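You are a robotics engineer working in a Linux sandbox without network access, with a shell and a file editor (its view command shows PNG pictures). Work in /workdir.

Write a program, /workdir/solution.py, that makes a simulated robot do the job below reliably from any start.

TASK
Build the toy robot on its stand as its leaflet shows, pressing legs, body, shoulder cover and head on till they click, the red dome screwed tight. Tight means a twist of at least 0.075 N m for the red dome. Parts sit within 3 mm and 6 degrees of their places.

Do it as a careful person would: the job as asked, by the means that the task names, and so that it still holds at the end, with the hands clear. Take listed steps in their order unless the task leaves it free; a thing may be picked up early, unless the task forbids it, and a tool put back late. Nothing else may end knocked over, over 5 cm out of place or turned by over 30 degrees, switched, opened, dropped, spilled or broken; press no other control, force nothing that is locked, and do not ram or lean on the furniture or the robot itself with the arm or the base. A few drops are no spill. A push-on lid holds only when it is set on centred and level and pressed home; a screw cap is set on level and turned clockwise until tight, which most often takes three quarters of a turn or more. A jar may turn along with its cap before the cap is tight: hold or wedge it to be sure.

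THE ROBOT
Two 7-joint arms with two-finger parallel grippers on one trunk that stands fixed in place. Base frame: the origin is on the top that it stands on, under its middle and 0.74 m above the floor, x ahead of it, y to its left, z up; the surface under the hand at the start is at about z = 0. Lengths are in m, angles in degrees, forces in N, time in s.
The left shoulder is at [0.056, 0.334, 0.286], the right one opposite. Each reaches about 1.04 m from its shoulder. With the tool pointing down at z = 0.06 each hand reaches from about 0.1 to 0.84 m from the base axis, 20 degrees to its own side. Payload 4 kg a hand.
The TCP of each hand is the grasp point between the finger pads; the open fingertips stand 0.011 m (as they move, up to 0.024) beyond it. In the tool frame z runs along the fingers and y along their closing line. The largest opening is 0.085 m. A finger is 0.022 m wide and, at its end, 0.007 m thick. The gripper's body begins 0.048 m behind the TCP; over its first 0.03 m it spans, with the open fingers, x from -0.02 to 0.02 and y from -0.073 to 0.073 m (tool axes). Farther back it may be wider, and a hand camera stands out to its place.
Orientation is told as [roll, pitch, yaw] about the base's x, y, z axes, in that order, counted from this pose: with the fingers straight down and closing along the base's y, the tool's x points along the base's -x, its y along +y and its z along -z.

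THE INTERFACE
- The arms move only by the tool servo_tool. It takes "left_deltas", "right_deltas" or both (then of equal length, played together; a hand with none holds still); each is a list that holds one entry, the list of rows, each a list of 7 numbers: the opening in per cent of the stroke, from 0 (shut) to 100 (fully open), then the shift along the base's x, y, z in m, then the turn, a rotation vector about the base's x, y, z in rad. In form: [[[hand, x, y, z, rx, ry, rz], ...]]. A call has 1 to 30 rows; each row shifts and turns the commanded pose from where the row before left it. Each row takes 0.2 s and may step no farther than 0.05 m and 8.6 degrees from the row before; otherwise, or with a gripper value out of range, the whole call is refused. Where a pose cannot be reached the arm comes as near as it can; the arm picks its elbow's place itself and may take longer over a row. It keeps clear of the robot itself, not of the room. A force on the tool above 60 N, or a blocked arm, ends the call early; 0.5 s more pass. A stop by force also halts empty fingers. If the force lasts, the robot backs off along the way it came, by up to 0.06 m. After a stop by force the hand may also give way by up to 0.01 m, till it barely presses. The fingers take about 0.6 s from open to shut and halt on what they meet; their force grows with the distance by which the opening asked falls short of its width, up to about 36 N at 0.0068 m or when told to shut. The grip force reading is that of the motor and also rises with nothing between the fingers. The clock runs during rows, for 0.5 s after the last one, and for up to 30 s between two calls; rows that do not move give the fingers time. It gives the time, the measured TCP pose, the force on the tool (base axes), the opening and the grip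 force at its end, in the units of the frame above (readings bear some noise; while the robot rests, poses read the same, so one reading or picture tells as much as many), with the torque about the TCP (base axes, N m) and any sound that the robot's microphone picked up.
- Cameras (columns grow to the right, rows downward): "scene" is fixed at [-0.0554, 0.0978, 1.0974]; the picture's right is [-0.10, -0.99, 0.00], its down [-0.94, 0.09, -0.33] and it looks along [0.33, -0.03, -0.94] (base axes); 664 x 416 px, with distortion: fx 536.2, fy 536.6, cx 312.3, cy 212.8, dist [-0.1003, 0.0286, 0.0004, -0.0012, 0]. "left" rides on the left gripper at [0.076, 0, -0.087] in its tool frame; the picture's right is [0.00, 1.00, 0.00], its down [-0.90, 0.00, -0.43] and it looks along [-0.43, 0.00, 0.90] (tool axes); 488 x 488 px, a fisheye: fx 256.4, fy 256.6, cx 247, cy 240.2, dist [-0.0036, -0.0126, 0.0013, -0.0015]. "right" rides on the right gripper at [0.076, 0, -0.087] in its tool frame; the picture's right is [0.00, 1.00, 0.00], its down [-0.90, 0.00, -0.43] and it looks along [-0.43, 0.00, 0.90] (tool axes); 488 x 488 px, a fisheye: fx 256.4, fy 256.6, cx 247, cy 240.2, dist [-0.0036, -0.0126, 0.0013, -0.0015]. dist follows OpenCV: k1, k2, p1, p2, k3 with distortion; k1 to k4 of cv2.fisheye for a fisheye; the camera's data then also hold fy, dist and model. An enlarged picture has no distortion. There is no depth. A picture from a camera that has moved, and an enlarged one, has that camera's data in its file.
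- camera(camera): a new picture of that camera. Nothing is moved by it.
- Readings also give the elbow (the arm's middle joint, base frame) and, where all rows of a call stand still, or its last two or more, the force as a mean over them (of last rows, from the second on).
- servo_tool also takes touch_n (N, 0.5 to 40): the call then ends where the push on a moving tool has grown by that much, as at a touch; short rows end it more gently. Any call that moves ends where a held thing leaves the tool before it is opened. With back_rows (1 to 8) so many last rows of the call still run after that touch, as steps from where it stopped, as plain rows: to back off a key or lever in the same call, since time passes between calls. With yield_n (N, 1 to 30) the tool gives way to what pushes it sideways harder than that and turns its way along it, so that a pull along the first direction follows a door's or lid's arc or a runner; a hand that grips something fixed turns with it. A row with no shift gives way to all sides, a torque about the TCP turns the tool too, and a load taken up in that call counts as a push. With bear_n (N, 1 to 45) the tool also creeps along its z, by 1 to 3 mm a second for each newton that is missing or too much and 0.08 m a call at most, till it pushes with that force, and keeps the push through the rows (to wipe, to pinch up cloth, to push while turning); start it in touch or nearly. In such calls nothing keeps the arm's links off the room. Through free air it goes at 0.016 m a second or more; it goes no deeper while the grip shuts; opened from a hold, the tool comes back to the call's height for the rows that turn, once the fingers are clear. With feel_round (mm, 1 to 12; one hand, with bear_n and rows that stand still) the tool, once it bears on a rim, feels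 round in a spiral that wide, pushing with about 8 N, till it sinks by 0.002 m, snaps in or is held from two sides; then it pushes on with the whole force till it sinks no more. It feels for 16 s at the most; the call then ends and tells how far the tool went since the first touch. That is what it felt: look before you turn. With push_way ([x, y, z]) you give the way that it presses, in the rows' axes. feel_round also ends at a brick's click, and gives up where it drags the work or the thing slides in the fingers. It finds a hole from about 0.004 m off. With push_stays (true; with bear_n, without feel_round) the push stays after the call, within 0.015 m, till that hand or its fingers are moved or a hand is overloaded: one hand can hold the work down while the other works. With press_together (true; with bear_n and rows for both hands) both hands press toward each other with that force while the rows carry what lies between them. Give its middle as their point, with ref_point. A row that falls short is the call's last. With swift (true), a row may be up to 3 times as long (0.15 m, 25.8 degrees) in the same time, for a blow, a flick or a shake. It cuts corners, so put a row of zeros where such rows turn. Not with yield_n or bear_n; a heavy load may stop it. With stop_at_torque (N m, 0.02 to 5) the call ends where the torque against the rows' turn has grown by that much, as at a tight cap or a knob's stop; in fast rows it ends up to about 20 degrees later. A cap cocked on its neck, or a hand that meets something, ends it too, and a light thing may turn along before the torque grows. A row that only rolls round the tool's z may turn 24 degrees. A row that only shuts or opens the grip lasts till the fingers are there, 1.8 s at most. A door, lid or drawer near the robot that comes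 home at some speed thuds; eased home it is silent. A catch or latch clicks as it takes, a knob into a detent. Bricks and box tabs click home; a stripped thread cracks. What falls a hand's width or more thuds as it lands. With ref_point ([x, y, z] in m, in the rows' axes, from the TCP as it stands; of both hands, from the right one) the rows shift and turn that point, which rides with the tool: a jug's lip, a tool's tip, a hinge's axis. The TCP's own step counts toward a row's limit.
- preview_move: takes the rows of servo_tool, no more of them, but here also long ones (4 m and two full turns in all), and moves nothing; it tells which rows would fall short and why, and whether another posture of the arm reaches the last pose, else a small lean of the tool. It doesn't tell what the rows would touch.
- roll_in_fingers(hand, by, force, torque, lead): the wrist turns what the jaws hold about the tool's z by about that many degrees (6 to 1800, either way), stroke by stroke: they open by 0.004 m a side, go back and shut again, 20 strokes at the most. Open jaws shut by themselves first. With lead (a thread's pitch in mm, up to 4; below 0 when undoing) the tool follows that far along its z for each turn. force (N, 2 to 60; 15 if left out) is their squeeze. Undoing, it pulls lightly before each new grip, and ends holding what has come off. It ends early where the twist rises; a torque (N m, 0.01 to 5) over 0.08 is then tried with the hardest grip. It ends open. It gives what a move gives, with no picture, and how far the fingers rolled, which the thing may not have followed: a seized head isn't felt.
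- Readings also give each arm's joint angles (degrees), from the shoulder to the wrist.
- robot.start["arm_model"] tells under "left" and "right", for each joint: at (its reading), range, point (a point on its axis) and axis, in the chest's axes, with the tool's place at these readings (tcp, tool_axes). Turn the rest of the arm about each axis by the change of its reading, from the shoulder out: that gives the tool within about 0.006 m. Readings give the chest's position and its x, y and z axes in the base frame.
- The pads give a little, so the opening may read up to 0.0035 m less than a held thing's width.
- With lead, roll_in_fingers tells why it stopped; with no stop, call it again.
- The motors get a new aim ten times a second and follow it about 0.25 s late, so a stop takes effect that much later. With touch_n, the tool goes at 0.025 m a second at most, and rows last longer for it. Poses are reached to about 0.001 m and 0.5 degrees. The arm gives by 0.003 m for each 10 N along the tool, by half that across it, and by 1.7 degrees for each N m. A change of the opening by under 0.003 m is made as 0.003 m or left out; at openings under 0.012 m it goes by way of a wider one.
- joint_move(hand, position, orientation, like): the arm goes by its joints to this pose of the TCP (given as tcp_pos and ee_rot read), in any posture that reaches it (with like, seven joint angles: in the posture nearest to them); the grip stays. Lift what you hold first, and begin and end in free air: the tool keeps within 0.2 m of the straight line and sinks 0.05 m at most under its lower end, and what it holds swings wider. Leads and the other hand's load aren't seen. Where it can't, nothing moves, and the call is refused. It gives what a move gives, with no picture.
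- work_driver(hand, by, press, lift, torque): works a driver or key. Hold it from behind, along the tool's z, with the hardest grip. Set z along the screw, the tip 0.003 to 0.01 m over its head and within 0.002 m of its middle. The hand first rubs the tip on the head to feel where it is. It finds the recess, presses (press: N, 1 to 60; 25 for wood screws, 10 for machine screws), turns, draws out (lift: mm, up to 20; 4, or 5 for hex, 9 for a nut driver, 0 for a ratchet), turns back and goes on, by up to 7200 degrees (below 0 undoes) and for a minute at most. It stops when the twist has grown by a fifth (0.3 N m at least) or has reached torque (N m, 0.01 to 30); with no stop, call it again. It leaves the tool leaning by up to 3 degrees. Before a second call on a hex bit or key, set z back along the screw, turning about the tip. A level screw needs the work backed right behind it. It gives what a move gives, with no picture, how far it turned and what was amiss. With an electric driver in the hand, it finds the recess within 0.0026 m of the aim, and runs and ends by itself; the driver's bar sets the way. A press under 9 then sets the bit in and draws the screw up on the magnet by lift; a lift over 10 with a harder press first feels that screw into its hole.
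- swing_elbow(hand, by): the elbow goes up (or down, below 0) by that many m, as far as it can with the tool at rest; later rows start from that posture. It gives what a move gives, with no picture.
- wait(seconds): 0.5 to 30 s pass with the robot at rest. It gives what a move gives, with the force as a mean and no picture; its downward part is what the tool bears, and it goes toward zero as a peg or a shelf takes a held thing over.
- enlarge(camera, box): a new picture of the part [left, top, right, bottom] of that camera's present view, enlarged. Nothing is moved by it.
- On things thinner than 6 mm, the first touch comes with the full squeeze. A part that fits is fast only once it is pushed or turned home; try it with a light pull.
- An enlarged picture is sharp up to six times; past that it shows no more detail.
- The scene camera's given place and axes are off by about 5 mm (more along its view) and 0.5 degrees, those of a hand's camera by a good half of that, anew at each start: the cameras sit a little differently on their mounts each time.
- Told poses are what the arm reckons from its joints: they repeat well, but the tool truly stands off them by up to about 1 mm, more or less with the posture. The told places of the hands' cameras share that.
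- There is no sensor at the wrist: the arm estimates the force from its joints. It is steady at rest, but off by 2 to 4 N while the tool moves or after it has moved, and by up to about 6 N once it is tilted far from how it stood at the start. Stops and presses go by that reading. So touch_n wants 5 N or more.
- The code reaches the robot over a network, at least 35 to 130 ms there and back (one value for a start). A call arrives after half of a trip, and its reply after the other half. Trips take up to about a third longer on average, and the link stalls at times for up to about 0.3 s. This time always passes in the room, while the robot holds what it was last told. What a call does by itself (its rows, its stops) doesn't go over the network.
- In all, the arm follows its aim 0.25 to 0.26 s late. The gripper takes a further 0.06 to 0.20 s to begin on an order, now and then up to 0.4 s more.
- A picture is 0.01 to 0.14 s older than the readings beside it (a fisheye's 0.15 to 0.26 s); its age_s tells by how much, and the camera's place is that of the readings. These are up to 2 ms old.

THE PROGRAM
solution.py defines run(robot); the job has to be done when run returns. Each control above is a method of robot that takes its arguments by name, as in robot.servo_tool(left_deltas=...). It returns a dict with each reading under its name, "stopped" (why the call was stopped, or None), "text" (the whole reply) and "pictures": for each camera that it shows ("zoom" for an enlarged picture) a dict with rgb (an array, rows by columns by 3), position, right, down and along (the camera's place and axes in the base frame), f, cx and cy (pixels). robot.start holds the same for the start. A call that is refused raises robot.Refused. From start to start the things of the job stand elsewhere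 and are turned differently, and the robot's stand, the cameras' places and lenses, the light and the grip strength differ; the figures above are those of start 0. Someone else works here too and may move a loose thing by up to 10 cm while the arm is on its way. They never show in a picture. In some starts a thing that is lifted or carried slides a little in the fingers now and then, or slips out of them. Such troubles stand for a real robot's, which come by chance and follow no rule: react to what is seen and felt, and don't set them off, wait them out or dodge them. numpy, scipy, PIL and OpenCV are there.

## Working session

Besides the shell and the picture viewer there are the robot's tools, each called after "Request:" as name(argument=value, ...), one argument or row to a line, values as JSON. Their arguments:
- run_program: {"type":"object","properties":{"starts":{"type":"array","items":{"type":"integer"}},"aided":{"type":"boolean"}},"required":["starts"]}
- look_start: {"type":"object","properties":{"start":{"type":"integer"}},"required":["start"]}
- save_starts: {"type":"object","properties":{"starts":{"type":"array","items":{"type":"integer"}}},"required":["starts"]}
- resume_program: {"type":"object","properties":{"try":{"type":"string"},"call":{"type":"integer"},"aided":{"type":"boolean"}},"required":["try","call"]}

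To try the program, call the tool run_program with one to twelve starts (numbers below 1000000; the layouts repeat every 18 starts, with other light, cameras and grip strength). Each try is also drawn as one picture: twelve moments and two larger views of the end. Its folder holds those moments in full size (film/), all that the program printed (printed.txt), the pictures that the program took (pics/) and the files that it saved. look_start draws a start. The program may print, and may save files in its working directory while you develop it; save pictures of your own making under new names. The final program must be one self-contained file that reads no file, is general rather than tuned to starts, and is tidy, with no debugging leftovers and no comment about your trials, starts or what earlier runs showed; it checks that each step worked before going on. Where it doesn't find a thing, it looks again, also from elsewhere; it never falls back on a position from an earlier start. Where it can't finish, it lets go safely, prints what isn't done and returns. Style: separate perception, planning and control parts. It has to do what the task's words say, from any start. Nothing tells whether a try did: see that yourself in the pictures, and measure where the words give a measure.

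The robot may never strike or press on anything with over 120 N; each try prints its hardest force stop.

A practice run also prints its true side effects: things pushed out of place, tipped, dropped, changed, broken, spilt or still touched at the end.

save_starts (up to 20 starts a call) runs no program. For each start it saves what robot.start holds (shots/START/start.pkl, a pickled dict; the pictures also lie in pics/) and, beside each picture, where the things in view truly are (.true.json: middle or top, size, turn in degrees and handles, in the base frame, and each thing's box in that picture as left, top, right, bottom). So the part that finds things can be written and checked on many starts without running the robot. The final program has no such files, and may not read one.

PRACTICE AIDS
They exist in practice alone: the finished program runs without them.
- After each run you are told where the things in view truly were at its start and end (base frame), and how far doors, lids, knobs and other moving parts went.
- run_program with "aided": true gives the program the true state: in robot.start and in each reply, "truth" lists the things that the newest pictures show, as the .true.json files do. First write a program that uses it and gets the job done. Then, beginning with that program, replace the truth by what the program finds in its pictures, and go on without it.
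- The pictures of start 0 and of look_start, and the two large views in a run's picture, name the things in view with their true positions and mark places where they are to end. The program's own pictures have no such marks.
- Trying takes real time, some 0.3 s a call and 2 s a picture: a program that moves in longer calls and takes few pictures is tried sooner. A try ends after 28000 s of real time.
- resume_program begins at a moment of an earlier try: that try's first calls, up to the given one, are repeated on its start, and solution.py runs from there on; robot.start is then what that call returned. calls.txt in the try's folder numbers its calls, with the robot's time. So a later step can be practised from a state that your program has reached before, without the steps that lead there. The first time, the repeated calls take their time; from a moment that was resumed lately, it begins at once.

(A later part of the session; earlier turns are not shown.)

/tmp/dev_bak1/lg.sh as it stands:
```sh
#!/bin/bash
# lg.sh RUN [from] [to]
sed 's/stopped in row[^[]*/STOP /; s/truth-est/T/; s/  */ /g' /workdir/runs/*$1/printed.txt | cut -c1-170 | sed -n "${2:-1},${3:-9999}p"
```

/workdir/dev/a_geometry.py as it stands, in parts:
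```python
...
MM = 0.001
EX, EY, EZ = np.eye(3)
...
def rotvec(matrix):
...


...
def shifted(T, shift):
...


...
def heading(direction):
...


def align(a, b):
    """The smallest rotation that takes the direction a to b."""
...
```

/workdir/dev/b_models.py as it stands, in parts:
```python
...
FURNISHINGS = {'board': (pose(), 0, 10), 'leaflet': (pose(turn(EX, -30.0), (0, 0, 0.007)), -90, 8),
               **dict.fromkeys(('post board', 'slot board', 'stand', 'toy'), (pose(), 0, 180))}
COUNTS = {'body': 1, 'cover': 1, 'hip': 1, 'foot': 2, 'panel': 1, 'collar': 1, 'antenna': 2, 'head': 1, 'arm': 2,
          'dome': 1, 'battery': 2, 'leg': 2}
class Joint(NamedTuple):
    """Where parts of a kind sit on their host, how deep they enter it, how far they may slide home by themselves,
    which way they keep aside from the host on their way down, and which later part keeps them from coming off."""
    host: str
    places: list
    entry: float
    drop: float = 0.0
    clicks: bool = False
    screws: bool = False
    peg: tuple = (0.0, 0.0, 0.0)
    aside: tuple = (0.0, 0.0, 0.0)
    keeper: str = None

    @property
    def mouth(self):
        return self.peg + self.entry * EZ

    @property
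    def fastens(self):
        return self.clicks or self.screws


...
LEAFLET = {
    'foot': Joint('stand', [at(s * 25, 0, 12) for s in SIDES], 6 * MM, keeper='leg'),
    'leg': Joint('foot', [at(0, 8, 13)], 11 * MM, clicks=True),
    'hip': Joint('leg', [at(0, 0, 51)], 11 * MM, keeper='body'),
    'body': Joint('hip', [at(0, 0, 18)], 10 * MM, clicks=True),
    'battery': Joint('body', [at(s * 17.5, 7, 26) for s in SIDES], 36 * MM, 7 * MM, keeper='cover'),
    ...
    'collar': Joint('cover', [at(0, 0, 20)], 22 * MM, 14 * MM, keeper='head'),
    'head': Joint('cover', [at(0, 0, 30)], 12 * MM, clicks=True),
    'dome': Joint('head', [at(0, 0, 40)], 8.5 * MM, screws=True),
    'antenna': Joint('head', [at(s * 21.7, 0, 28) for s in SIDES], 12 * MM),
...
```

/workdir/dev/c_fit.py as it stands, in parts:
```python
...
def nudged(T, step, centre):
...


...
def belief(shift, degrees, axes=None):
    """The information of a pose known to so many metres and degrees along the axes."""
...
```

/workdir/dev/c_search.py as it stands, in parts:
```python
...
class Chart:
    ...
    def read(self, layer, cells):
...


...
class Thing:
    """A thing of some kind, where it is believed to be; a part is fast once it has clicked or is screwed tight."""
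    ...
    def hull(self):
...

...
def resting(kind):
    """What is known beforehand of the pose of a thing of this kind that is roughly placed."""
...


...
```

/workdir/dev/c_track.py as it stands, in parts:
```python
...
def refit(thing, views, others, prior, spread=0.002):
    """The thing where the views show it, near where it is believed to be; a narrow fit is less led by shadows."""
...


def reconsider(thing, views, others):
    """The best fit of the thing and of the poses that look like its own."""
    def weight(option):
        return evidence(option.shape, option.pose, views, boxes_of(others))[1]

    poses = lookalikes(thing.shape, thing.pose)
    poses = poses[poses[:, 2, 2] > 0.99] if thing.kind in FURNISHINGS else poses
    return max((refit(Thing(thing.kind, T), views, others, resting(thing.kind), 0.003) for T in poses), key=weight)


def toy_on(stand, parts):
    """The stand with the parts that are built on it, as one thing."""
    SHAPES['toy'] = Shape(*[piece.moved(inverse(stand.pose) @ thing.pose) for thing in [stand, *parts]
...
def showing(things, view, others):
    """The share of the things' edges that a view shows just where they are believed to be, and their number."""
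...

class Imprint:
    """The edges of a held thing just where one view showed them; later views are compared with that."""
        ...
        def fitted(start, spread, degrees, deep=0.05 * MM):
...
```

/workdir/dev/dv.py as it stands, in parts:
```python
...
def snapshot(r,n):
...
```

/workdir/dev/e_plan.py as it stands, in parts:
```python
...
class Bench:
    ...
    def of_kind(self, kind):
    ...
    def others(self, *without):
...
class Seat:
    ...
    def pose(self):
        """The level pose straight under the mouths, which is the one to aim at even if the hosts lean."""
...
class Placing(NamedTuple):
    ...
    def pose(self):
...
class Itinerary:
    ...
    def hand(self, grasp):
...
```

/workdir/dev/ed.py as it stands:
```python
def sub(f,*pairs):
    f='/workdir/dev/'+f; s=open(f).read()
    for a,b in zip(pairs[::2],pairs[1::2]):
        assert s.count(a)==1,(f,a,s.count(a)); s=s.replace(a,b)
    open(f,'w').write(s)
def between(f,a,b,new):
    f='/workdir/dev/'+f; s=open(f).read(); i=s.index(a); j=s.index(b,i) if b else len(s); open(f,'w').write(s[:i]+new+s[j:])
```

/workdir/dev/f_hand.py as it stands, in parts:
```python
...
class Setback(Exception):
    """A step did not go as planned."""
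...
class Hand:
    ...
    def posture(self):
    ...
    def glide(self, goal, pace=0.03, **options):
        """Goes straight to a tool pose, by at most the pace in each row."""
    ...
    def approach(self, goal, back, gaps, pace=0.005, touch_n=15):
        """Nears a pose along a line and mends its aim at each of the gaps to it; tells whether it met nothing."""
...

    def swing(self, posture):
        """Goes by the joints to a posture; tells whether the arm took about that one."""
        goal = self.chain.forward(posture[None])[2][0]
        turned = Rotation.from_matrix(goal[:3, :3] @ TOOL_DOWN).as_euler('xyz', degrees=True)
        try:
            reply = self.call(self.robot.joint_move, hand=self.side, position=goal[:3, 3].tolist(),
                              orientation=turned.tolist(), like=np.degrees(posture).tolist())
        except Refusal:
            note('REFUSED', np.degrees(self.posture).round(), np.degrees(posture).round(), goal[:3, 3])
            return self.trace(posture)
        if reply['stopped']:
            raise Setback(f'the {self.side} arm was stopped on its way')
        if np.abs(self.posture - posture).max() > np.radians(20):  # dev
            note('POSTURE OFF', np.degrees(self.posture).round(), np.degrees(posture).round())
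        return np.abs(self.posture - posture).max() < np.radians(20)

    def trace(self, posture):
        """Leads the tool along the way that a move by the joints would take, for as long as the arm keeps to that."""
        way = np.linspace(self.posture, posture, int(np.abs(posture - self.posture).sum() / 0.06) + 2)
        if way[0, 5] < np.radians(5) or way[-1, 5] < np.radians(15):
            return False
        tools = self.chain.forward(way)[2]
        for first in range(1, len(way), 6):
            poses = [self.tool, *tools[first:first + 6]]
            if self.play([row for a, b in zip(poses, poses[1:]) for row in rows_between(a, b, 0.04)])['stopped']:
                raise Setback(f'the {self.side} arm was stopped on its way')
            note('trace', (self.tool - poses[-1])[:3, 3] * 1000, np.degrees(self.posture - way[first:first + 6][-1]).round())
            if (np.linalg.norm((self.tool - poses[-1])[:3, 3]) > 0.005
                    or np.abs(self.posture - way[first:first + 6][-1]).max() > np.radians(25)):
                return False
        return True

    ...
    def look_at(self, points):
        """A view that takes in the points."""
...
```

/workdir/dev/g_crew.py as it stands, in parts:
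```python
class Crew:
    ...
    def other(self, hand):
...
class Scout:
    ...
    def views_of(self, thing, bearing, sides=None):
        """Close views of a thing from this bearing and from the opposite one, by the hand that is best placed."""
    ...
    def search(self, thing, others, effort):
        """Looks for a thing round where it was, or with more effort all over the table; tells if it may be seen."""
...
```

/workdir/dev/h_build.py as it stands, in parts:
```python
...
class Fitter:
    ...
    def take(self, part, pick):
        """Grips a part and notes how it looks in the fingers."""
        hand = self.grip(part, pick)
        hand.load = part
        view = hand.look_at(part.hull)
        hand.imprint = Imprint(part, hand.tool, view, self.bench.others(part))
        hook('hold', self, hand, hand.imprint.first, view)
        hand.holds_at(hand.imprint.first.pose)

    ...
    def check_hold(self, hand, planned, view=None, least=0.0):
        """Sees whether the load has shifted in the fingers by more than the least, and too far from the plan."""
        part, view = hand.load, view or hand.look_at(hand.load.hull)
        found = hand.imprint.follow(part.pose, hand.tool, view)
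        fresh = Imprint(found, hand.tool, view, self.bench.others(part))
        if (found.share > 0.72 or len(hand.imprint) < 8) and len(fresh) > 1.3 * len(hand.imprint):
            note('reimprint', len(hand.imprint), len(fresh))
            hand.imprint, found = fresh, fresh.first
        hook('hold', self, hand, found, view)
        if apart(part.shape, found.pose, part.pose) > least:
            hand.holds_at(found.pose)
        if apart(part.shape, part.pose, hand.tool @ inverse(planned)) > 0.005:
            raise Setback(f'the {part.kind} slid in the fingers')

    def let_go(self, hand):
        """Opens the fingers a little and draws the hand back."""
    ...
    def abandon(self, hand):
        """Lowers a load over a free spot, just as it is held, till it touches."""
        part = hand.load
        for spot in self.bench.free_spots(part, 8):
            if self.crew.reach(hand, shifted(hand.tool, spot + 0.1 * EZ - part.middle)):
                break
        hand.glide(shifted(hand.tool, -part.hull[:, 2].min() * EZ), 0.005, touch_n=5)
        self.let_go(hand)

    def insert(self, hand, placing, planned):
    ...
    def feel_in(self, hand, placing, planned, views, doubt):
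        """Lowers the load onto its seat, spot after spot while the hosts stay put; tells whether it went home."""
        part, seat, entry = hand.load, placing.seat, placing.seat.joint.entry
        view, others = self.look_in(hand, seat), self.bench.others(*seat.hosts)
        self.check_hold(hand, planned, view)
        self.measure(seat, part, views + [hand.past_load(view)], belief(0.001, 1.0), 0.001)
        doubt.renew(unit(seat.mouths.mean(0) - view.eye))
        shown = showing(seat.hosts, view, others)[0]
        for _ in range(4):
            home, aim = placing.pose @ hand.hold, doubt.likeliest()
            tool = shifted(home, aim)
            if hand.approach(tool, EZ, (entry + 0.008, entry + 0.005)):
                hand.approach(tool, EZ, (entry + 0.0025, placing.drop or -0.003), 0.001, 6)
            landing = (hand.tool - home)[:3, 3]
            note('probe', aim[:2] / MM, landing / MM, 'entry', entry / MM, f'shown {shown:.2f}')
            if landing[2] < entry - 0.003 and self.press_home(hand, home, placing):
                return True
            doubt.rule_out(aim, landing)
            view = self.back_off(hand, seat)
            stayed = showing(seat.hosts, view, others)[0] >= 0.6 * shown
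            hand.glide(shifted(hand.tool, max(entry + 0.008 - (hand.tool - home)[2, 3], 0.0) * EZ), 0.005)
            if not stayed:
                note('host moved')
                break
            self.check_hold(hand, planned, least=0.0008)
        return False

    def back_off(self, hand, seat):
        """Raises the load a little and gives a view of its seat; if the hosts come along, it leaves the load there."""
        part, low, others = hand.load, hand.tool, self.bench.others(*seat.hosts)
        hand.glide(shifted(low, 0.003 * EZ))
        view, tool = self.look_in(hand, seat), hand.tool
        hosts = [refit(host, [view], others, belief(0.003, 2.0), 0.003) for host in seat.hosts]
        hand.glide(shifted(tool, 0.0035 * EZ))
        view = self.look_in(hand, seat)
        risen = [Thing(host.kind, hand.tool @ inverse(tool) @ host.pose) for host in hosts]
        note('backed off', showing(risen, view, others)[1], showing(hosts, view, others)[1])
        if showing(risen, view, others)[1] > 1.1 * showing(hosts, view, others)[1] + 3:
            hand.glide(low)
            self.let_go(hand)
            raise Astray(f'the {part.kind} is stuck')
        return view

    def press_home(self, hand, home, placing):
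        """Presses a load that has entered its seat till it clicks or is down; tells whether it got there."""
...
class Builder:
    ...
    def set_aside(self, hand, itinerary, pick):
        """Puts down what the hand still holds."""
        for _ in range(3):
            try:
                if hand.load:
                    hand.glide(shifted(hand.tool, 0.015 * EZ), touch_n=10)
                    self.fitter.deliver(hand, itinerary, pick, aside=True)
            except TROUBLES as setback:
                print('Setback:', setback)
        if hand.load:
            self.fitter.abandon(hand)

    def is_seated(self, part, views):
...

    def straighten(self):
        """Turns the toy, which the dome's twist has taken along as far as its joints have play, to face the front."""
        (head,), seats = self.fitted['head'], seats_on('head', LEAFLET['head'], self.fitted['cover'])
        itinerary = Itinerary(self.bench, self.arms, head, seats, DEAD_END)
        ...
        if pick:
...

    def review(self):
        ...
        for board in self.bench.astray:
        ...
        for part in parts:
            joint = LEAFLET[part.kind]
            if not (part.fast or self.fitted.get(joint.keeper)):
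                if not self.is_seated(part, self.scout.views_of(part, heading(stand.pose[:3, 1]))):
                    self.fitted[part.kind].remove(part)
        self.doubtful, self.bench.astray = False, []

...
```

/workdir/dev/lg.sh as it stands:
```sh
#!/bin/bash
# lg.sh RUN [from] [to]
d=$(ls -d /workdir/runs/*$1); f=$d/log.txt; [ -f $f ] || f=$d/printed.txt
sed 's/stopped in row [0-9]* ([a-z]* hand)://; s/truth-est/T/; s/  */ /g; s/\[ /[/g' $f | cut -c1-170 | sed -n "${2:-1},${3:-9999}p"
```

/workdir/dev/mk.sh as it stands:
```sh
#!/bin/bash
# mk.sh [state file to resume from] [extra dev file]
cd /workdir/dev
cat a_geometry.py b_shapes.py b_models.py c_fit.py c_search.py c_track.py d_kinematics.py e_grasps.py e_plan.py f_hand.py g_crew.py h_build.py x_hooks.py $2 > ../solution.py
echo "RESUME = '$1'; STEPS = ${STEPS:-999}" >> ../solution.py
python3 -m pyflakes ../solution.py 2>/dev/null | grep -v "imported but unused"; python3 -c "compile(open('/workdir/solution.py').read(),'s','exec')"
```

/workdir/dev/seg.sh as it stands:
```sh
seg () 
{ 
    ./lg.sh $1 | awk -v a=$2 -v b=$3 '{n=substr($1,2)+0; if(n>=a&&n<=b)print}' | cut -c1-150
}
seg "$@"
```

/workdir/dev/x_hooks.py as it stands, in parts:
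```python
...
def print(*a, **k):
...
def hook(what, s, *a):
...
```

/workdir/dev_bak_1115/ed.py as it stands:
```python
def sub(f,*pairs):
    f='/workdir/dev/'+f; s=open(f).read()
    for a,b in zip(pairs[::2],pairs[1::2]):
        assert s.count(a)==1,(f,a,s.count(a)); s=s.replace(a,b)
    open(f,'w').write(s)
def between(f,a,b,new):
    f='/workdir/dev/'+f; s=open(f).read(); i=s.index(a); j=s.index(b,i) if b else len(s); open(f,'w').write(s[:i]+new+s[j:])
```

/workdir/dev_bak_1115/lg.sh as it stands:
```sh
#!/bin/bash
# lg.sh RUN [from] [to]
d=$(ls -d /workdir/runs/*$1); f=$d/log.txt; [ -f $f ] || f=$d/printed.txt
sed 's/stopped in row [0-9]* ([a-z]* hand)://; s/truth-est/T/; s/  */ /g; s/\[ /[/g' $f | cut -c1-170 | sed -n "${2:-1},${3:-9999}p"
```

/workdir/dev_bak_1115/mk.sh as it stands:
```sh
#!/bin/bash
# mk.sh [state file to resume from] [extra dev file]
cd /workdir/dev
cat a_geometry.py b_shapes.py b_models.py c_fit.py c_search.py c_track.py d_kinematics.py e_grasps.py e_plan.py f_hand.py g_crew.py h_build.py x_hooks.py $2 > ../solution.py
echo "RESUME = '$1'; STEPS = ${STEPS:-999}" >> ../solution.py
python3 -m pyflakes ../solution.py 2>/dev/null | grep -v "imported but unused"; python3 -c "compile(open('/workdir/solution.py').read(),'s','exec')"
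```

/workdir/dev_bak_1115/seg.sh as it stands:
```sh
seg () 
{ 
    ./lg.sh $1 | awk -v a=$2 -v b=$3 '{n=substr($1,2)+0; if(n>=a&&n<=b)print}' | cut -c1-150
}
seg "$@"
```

```bash
cd /workdir/dev; cat > e1.py <<'EOF'
exec(open('ed.py').read())
sub('c_track.py','''    """The best fit of the thing and of the poses that look like its own."""''','''    """The best fit of the thing, of the poses that look like its own and of its own made level."""''',
'''    poses = poses[poses[:, 2, 2] > 0.99] if thing.kind in FURNISHINGS else poses
    return max((refit(Thing(thing.kind, T), views, others, resting(thing.kind), 0.003) for T in poses), key=weight)
''','''    poses = poses[poses[:, 2, 2] > 0.99] if thing.kind in FURNISHINGS else poses
    options = [refit(Thing(thing.kind, T), views, others, resting(thing.kind), 0.003) for T in poses]
    if thing.kind in COUNTS:
        options.append(refit(levelled(max(options, key=weight)), views, others, belief(0.01, (0.5, 0.5, 15)), 0.003))
    return max(options, key=weight)
''',
'''def reconsider(''','''def levelled(thing):
    """The thing with its steepest axis set upright."""
    axis = thing.pose[:3, np.abs(thing.pose[2, :3]).argmax()]
    return Thing(thing.kind, nudged(thing.pose, np.r_[0, 0, 0, rotvec(align(axis, axis[2] * EZ))], thing.middle))


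def reconsider(''')
sub('f_hand.py','''    def swing(self, posture):
        """Goes by the joints to a posture; tells whether the arm took about that one."""''','''    def swing(self, posture, halvings=3):
        """Goes by the joints to a posture, by halves if need be; tells whether the arm took about that one."""''',
'''            return self.trace(posture)
''','''            if self.posture[5] > np.radians(5) and posture[5] > np.radians(15):
                return self.trace(posture)
            return halvings > 0 and all(self.swing(q, halvings - 1) for q in ((self.posture + posture) / 2, posture))
''',
'''        if way[0, 5] < np.radians(5) or way[-1, 5] < np.radians(15):
            return False
''','')
sub('b_models.py','''    """Where parts of a kind sit on their host, how deep they enter it, how far they may slide home by themselves,
    which way they keep aside from the host on their way down, and which later part keeps them from coming off."""''',
'''    """Where parts of a kind sit on their host, how deep they enter it, how far they may slide home by themselves,
    how deep they must sink to count as entered, which way they keep aside from the host on their way down, and
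    which later part keeps them from coming off."""''',
'''    clicks: bool = False
''','''    bite: float = 3 * MM
    clicks: bool = False
''',
"12 * MM, clicks=True),\n    'dome'","12 * MM, bite=1.7 * MM, clicks=True),\n    'dome'")
sub('h_build.py','''            if landing[2] < entry - 0.003 and self.press_home(hand, home, placing):
''','''            if part.fast or (landing[2] < entry - seat.joint.bite and self.press_home(hand, home, placing)):
''',
'''        fresh = Imprint(found, hand.tool, view, self.bench.others(part))
''','''        if found.share < 0.33 and len(hand.imprint) > 70:
            hook('hold', self, hand, found, view)
            hand.imprint = None
            raise Setback(f'the {part.kind} has shifted far in the fingers')
        fresh = Imprint(found, hand.tool, view, self.bench.others(part))
''',
'''                if hand.load:
                    hand.glide(shifted(hand.tool, 0.015 * EZ), touch_n=10)
''','''                if hand.load and hand.imprint is not None:
                    hand.glide(shifted(hand.tool, 0.015 * EZ), touch_n=10)
''',
'''        hand.load = part
        view = hand.look_at(part.hull)
''','''        hand.load, hand.imprint = part, None
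        view = hand.look_at(part.hull)
''',
'''        hand.glide(shifted(hand.tool, -part.hull[:, 2].min() * EZ), 0.005, touch_n=5)
        self.let_go(hand)
''','''        down = shifted(hand.tool, -part.hull[:, 2].min() * EZ)
        if hand.approach(down, EZ, (0.045,)):
            hand.approach(down, EZ, (-0.015,), 0.002, 6)
        self.let_go(hand)
''',
'''            joint = LEAFLET[part.kind]
            if not (part.fast or self.fitted.get(joint.keeper)):
                if not self.is_seated(part, self.scout.views_of(part, heading(stand.pose[:3, 1]))):
                    self.fitted[part.kind].remove(part)
''','''            if not (part.fast or self.is_covered(part)):
                if not self.is_seated(part, self.scout.views_of(part, heading(stand.pose[:3, 1]))):
                    self.fitted[part.kind].remove(part)
''',
'''    def straighten(self):
''','''    def is_covered(self, part):
        """Whether the part that keeps this one in its place is fitted, or has been left on top of it."""
        keeper = LEAFLET[part.kind].keeper
        ways = [other.middle - part.middle for other in self.bench.of_kind(keeper)]
        return bool(self.fitted.get(keeper)) or any(np.hypot(x, y) < 0.03 and 0.015 < z < 0.07 for x, y, z in ways)

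    def straighten(self):
''')
EOF
python3 e1.py; grep -n "Joint(" *.py | grep -v "^t_\|^x_" | cut -c1-140
cat > t_ant.py <<'EOF'
exec(open('/workdir/dev/dv.py').read().split("if __na"+"me__")[0])
import re
res=collections.defaultdict(list)
for d in sorted(glob.glob('/workdir/runs/046*/log.txt')):
    run=d.split('/')[-2]
    for l in open(d):
        m=re.search(r'\] examine (\w+) (\d+) .*share (\S+)',l)
        if m and m[1] in COUNTS and float(m[3])>0.35 and (m[1] in('antenna','battery','dome','collar') or int(m[2])%3==0):
            vs,ts,os_,truth=snapshot(run,int(m[2]))
            r=reconsider(ts[0],vs,os_)
            c=[x for x in truth if m[1] in x['name']]
            if c:
                e=[min(np.linalg.norm(np.array(x['centre'])-t.middle) for x in c)*1000 for t in (ts[0],r)]
                res[m[1]].append(e)
                if abs(e[0]-e[1])>0.8: print(run,m[1],m[2],m[3],round(r.share,2),np.round(e,1),flush=True)
for k,v in res.items(): print(k,len(v),np.mean(v,0),np.max(v,0))
EOF
python3 t_ant.py
```

```text
b_models.py:63:class Joint(NamedTuple):
b_models.py:93:    'foot': Joint('stand', [at(s * 25, 0, 12) for s in SIDES], 6 * MM, keeper='leg'),
b_models.py:94:    'leg': Joint('foot', [at(0, 8, 13)], 11 * MM, clicks=True),
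b_models.py:95:    'hip': Joint('leg', [at(0, 0, 51)], 11 * MM, keeper='body'),
b_models.py:96:    'body': Joint('hip', [at(0, 0, 18)], 10 * MM, clicks=True),
b_models.py:97:    'battery': Joint('body', [at(s * 17.5, 7, 26) for s in SIDES], 36 * MM, 7 * MM, keeper='cover'),
b_models.py:98:    'panel': Joint('body', [at(0, -25.5, 10)], 28 * MM, 20 * MM, aside=(0.0, -12 * MM, 0.0), keeper='cover'),
b_models.py:99:    'cover': Joint('body', [at(0, 0, 62)], 8 * MM, clicks=True),
b_models.py:100:    'arm': Joint('body', [at(-62.2, 0, -22), at(62.2, 0, -22, 180.0)], 14 * MM, **ARM_PEG),
b_models.py:101:    'collar': Joint('cover', [at(0, 0, 20)], 22 * MM, 14 * MM, keeper='head'),
b_models.py:102:    'head': Joint('cover', [at(0, 0, 30)], 12 * MM, bite=1.7 * MM, clicks=True),
b_models.py:103:    'dome': Joint('head', [at(0, 0, 40)], 8.5 * MM, screws=True),
b_models.py:104:    'antenna': Joint('head', [at(s * 21.7, 0, 28) for s in SIDES], 12 * MM),
b_models.py:107:    'arm': Joint('post board', [at(x, -81.4 - s * 17, 17.4, s * 90.0) for x in (0, 80) for s in SIDES], 14 * MM,
b_models.py:109:    'panel': Joint('slot board', [at(-75 + s * 1.5, 70, 10, -s * 90.0) for s in SIDES], 16.5 * MM, 8 * MM),
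046_start241 antenna 175 0.45 0.51 [4.5 1.6]
046_start241 antenna 185 0.52 0.58 [3.5 0.7]
046_start241 antenna 187 0.59 0.61 [2.2 0.8]
046_start242 antenna 166 0.38 0.39 [4.9 1.6]
046_start243 antenna 168 0.43 0.46 [3.7 0.8]
046_start243 antenna 170 0.52 0.54 [2.7 1.1]
foot 8 [0.89 0.89] [1.65 1.65]
leg 7 [1.12 1.12] [1.64 1.64]
body 5 [1.39 1.39] [1.89 1.89]
battery 19 [1.11 1.11] [2.13 2.11]
panel 5 [1.02 0.97] [1.45 1.51]
arm 15 [1.15 1.15] [1.93 1.94]
collar 9 [1.29 1.29] [2.6 2.6]
antenna 22 [1.96 1.22] [4.87 2.25]
cover 5 [1.12 1.12] [1.53 1.53]
hip 2 [1.13 1.13] [1.3 1.3]
```

```bash
cd /workdir/dev; ./seg.sh 046_start244 820 930 | grep -v follow | cut -c1-130; cat > t_stat2.py <<'EOF'
import glob,re,numpy as np
for d in sorted(glob.glob('/workdir/runs/04[0-9]*/log.txt')+glob.glob('/workdir/runs/03[0-9]*/log.txt')):
    run=d.split('/')[-2]; L=open(d).read().splitlines(); kind=None
    for i,l in enumerate(L):
        m=re.search(r'\] hold (\w+) ',l)
        if m: kind=m[1]
        m=re.search(r'\] placing (\w+)',l)
        if m: host=m[1]
        m=re.search(r'backed off (\S+) (\S+)',l)
        if m and float(m[1])>0.85*float(m[2]): print(run,l.split(']')[0],kind,host,round(float(m[1]),1),round(float(m[2]),1),[x for x in L[i-8:i] if 'probe' in x][-1].split('probe')[1][:50])
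EOF
python3 t_stat2.py
```

```text
[822 1285s] placing body [276.49 44.06 104.22] drop 20 tilt 30
[824 1286s] hold panel 90 [0.12 0.1 0.09] [0. -0. -0.] share 0.97 T [-1.42 -1.3 -0.8 ] tilt 3 yaw -96.0
[832 1294s] host body 91 2 [0.52 0.36 0.87] [-0.1 0.06 0.07] share 0.69 T [-0.4 -2.21 -1.1 ] tilt 0 yaw -96.0
[835 1297s] hold panel 92 [-0.1 0.11 -0.06] [0. 0. -0.] share 0.99 T [-1.06 -2.1 -0.3 ] tilt 3 yaw -96.0
[835 1297s] host body 93 3 [0.01 -0.01 0.09] [-0.03 0.08 0.02] share 0.65 T [-0.41 -2.2 -1.19] tilt 0 yaw -96.0
[839 1302s] probe [-0. -0.] [-0.37 0.33 26.81] entry 28.0 shown 0.48
[845 1306s] backed off 21.48425160166066 23.562537446521624
[848 1308s] hold panel 94 [-0.1 -0.2 -0.07] [0. 0. -0.] share 0.93 T [-1. -1.26 -0.64] tilt 3 yaw -96.0
[852 1313s] probe [0.8 -0.2] [1.53 -0.17 26.41] entry 28.0 shown 0.48
[858 1317s] backed off 15.891074151392196 22.123126396348574
[861 1319s] hold panel 95 [0. 0. 0.] [0. 0. 0.] share 0.94 T [-1.21 -2.19 -0.53] tilt 3 yaw -96.0
[865 1324s] probe [-1. -0.2] [-0.67 -0.37 26.61] entry 28.0 shown 0.48
[871 1328s] backed off 15.127218288142917 22.570645332229276
[874 1330s] hold panel 96 [-0.17 -0.49 -0.11] [0. 0. -0.] share 0.93 T [-1.46 -1.79 -0.24] tilt 3 yaw -96.0
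[878 1336s] probe [0.6 0.6] [-0.07 0.83 27.11] entry 28.0 shown 0.48
[884 1339s] backed off 26.421018156668243 23.070121183475617
[887 1341s] hold panel 97 [-0.12 -0.62 -0.08] [0. 0. -0.] share 0.93 T [-1.41 -1.57 -0.49] tilt 3 yaw -96.0
[890 1344s] hold panel 98 [0.01 -0.33 0.01] [0. 0. -0.] share 0.97 T [-1.31 -1.8 -0.1 ] tilt 3 yaw -96.0
[898 1351s] host body 99 2 [-0.35 -0.13 -0.31] [0.07 -0.1 -0.02] share 0.70 T [-1.06 -1.06 -0.88] tilt 0 yaw -96.0
[901 1355s] hold panel 100 [-0.07 0.21 -0.04] [0. 0. -0.] share 0.99 T [-1.73 -1.35 -0.77] tilt 3 yaw -96.0
[901 1355s] host body 101 3 [-0.01 0.01 -0. ] [-0.01 0.02 0. ] share 0.65 T [-1.05 -1.07 -0.88] tilt 0 yaw -96.0
[905 1360s] probe [0.4 -0.8] [1.04 -0.77 26.75] entry 28.0 shown 0.41
[911 1364s] backed off 25.581557094443163 26.341132766714992
[914 1366s] hold panel 102 [0. -0. 0.] [0. 0. 0.] share 0.94 T [-1.41 -1.78 -0.15] tilt 3 yaw -96.0
[918 1371s] probe [-1.2 0.6] [-2.16 1.13 26.85] entry 28.0 shown 0.41
[924 1375s] backed off 28.587909348887422 22.839090112910007
[926 1377s] SOUND thud
[928 1379s] Setback: the panel is stuck
[928 1379s] ===== panel cpu 107 rss 394 now 304
031_start32 [761 1093s panel body 27.6 31.7  [0.2 0.8] [ 0.12  0.24 27.48] entry 28.0 shown 0.
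031_start35 [406 624s leg foot 30.4 32.9  [-0. -0.] [ 0.5  -0.6  11.62] entry 11.0 shown 0.
031_start35 [445 655s leg foot 31.2 34.9  [0.4 0.4] [ 0.1   1.2  11.82] entry 11.0 shown 0.
031_start35 [458 666s leg foot 37.7 36.8  [0.6 0.2] [ 1.5   0.4  11.82] entry 11.0 shown 0.
031_start35 [471 676s leg foot 32.4 35.9  [0.4 0.2] [ 1.5  -0.2  11.82] entry 11.0 shown 0.
031_start35 [484 687s leg foot 31.5 33.2  [0.4 0.2] [ 1.3   0.3  11.72] entry 11.0 shown 0.
031_start35 [497 698s leg foot 32.9 36.1  [0.4 0.2] [ 1.    0.6  11.92] entry 11.0 shown 0.
031_start35 [522 720s leg foot 31.2 33.5  [0.2 0.2] [ 0.27 -0.04 11.37] entry 11.0 shown 0.
031_start35 [535 730s leg foot 31.7 34.1  [-1.2 -0.2] [-0.93 -0.54 11.27] entry 11.0 shown 
031_start35 [638 818s leg foot 30.4 34.1  [-0.2 -1. ] [ 0.36 -0.88 11.77] entry 11.0 shown 
031_start35 [651 828s leg foot 32.3 34.1  [-0.4  0.6] [ 0.06  0.02 12.97] entry 11.0 shown 
031_start35 [664 838s leg foot 28.8 32.1  [-2.   0.2] [-1.84  0.22 12.87] entry 11.0 shown 
031_start35 [690 859s leg foot 30.2 34.3  [-0.6  0.6] [-0.74  0.52 13.07] entry 11.0 shown 
031_start35 [729 889s leg foot 30.7 35.0  [ 0.8 -0. ] [ 0.56 -0.28 13.17] entry 11.0 shown 
031_start35 [754 911s leg foot 31.0 33.7  [-0.6 -1. ] [-0.06 -0.74 13.45] entry 11.0 shown 
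031_start35 [767 921s leg foot 32.5 29.8  [0.6 0.6] [ 1.14  0.36 13.45] entry 11.0 shown 0.
031_start35 [780 932s leg foot 28.8 32.6  [-2.4 -0.4] [-1.96 -0.94 13.65] entry 11.0 shown 
031_start35 [793 942s leg foot 30.4 34.1  [0.2 0.6] [ 0.94  1.26 13.55] entry 11.0 shown 0.
031_start35 [806 952s leg foot 32.0 33.5  [-0.8 -1.2] [-0.46 -0.64 13.65] entry 11.0 shown 
031_start35 [819 962s leg foot 29.2 33.2  [0.2 0.6] [ 0.24  0.16 13.45] entry 11.0 shown 0.
031_start35 [832 972s leg foot 45.9 37.4  [2.2 0.8] [ 3.04  1.06 13.65] entry 11.0 shown 0.
038_start202 [825 1212s panel body 35.2 40.6  [0.8 0.6] [ 0.9   0.39 27.1 ] entry 28.0 shown 0.
038_start202 [902 1280s panel body 47.0 48.5  [-2.  -0.4] [-2.46 -1.12 26.67] entry 28.0 shown 
038_start206 [802 1134s panel body 30.3 26.7  [-0. -0.] [ 0.3  -0.34 27.3 ] entry 28.0 shown 0.
038_start206 [815 1145s panel body 31.0 30.1  [-0.   0.8] [-0.2   0.46 27.2 ] entry 28.0 shown 
038_start206 [828 1156s panel body 29.9 34.4  [-0.2 -1. ] [-0.2  -1.64 26.9 ] entry 28.0 shown 
038_start206 [841 1167s panel body 28.7 29.7  [-0.   1.6] [-0.1   1.26 26.9 ] entry 28.0 shown 
038_start206 [866 1190s panel body 30.8 32.3  [-0.6 -0.2] [-0.53 -0.59 26.65] entry 28.0 shown 
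038_start206 [930 1246s panel body 31.8 29.1  [0.6 1.2] [-0.11  0.89 26.66] entry 28.0 shown 0.
038_start206 [956 1267s panel body 32.7 33.6  [ 0.4 -0.2] [ 0.69 -0.81 27.26] entry 28.0 shown 
042_start212 [731 1113s panel body 31.6 31.2  [-0. -0.] [ 0.38 -0.03 28.13] entry 28.0 shown 0.
042_start212 [744 1124s panel body 30.3 33.8  [-0.4 -0.8] [-0.32 -1.13 28.73] entry 28.0 shown 
042_start212 [757 1135s panel body 29.0 26.8  [0.4 0.8] [ 0.28  1.27 27.23] entry 28.0 shown 0.
042_start212 [770 1146s panel body 39.1 43.5  [-0.8 -0. ] [-1.02 -1.03 28.23] entry 28.0 shown 
042_start212 [797 1171s panel body 32.6 27.9  [1.  0.6] [ 0.98  0.49 28.37] entry 28.0 shown 0.
042_start212 [810 1182s panel body 32.3 32.1  [-0.4  0.6] [-0.62  0.12 29.15] entry 28.0 shown 
042_start212 [823 1193s panel body 31.2 33.6  [ 0.4 -0.6] [ 0.18 -0.98 29.05] entry 28.0 shown 
042_start212 [836 1204s panel body 20.7 16.8  [1.2 1.6] [ 1.68  1.82 28.65] entry 28.0 shown 0.
042_start215 [432 667s leg foot 29.2 31.9  [-0. -0.] [ 0.06 -0.    9.35] entry 11.0 shown 0.
045_start229 [1380 2064s head cover 20.9 22.6  [-0. -0.] [ 0.27  0.25 10.5 ] entry 12.0 shown 0.
045_start234 [2243 2712s battery body 80.9 94.7  [0.4 0.8] [ 0.81  0.78 35.65] entry 36.0 shown 0.
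046_start238 [1566 2401s head cover 37.0 19.4  [-0. -0.] [ 1.16 -0.18 18.57] entry 12.0 shown 0.
046_start241 [449 646s leg foot 7.3 4.4  [-0. -0.] [ 0.65 -0.    8.84] entry 11.0 shown 0.
046_start244 [845 1306s panel body 21.5 23.6  [-0. -0.] [-0.37  0.33 26.81] entry 28.0 shown 0.
046_start244 [884 1339s panel body 26.4 23.1  [0.6 0.6] [-0.07  0.83 27.11] entry 28.0 shown 0.
046_start244 [911 1364s panel body 25.6 26.3  [ 0.4 -0.8] [ 1.04 -0.77 26.75] entry 28.0 shown 
046_start244 [924 1375s panel body 28.6 22.8  [-1.2  0.6] [-2.16  1.13 26.85] entry 28.0 shown 
```

```bash
cd /workdir/dev; cat > e1.py <<'EOF'
exec(open('ed.py').read())
sub('h_build.py','''        if showing(risen, view, others)[1] > 1.1 * showing(hosts, view, others)[1] + 3:
''','''        if not seat.joint.drop and showing(risen, view, others)[1] > 1.1 * showing(hosts, view, others)[1] + 3:
''')
EOF
python3 e1.py; ./mk.sh; rm -rf /workdir/runs/0[0-2]*/pics /workdir/runs/03[0-5]*/pics; df -h /workdir | tail -1
```

```text
/dev/vda        252G   25G   57G  30% /
```

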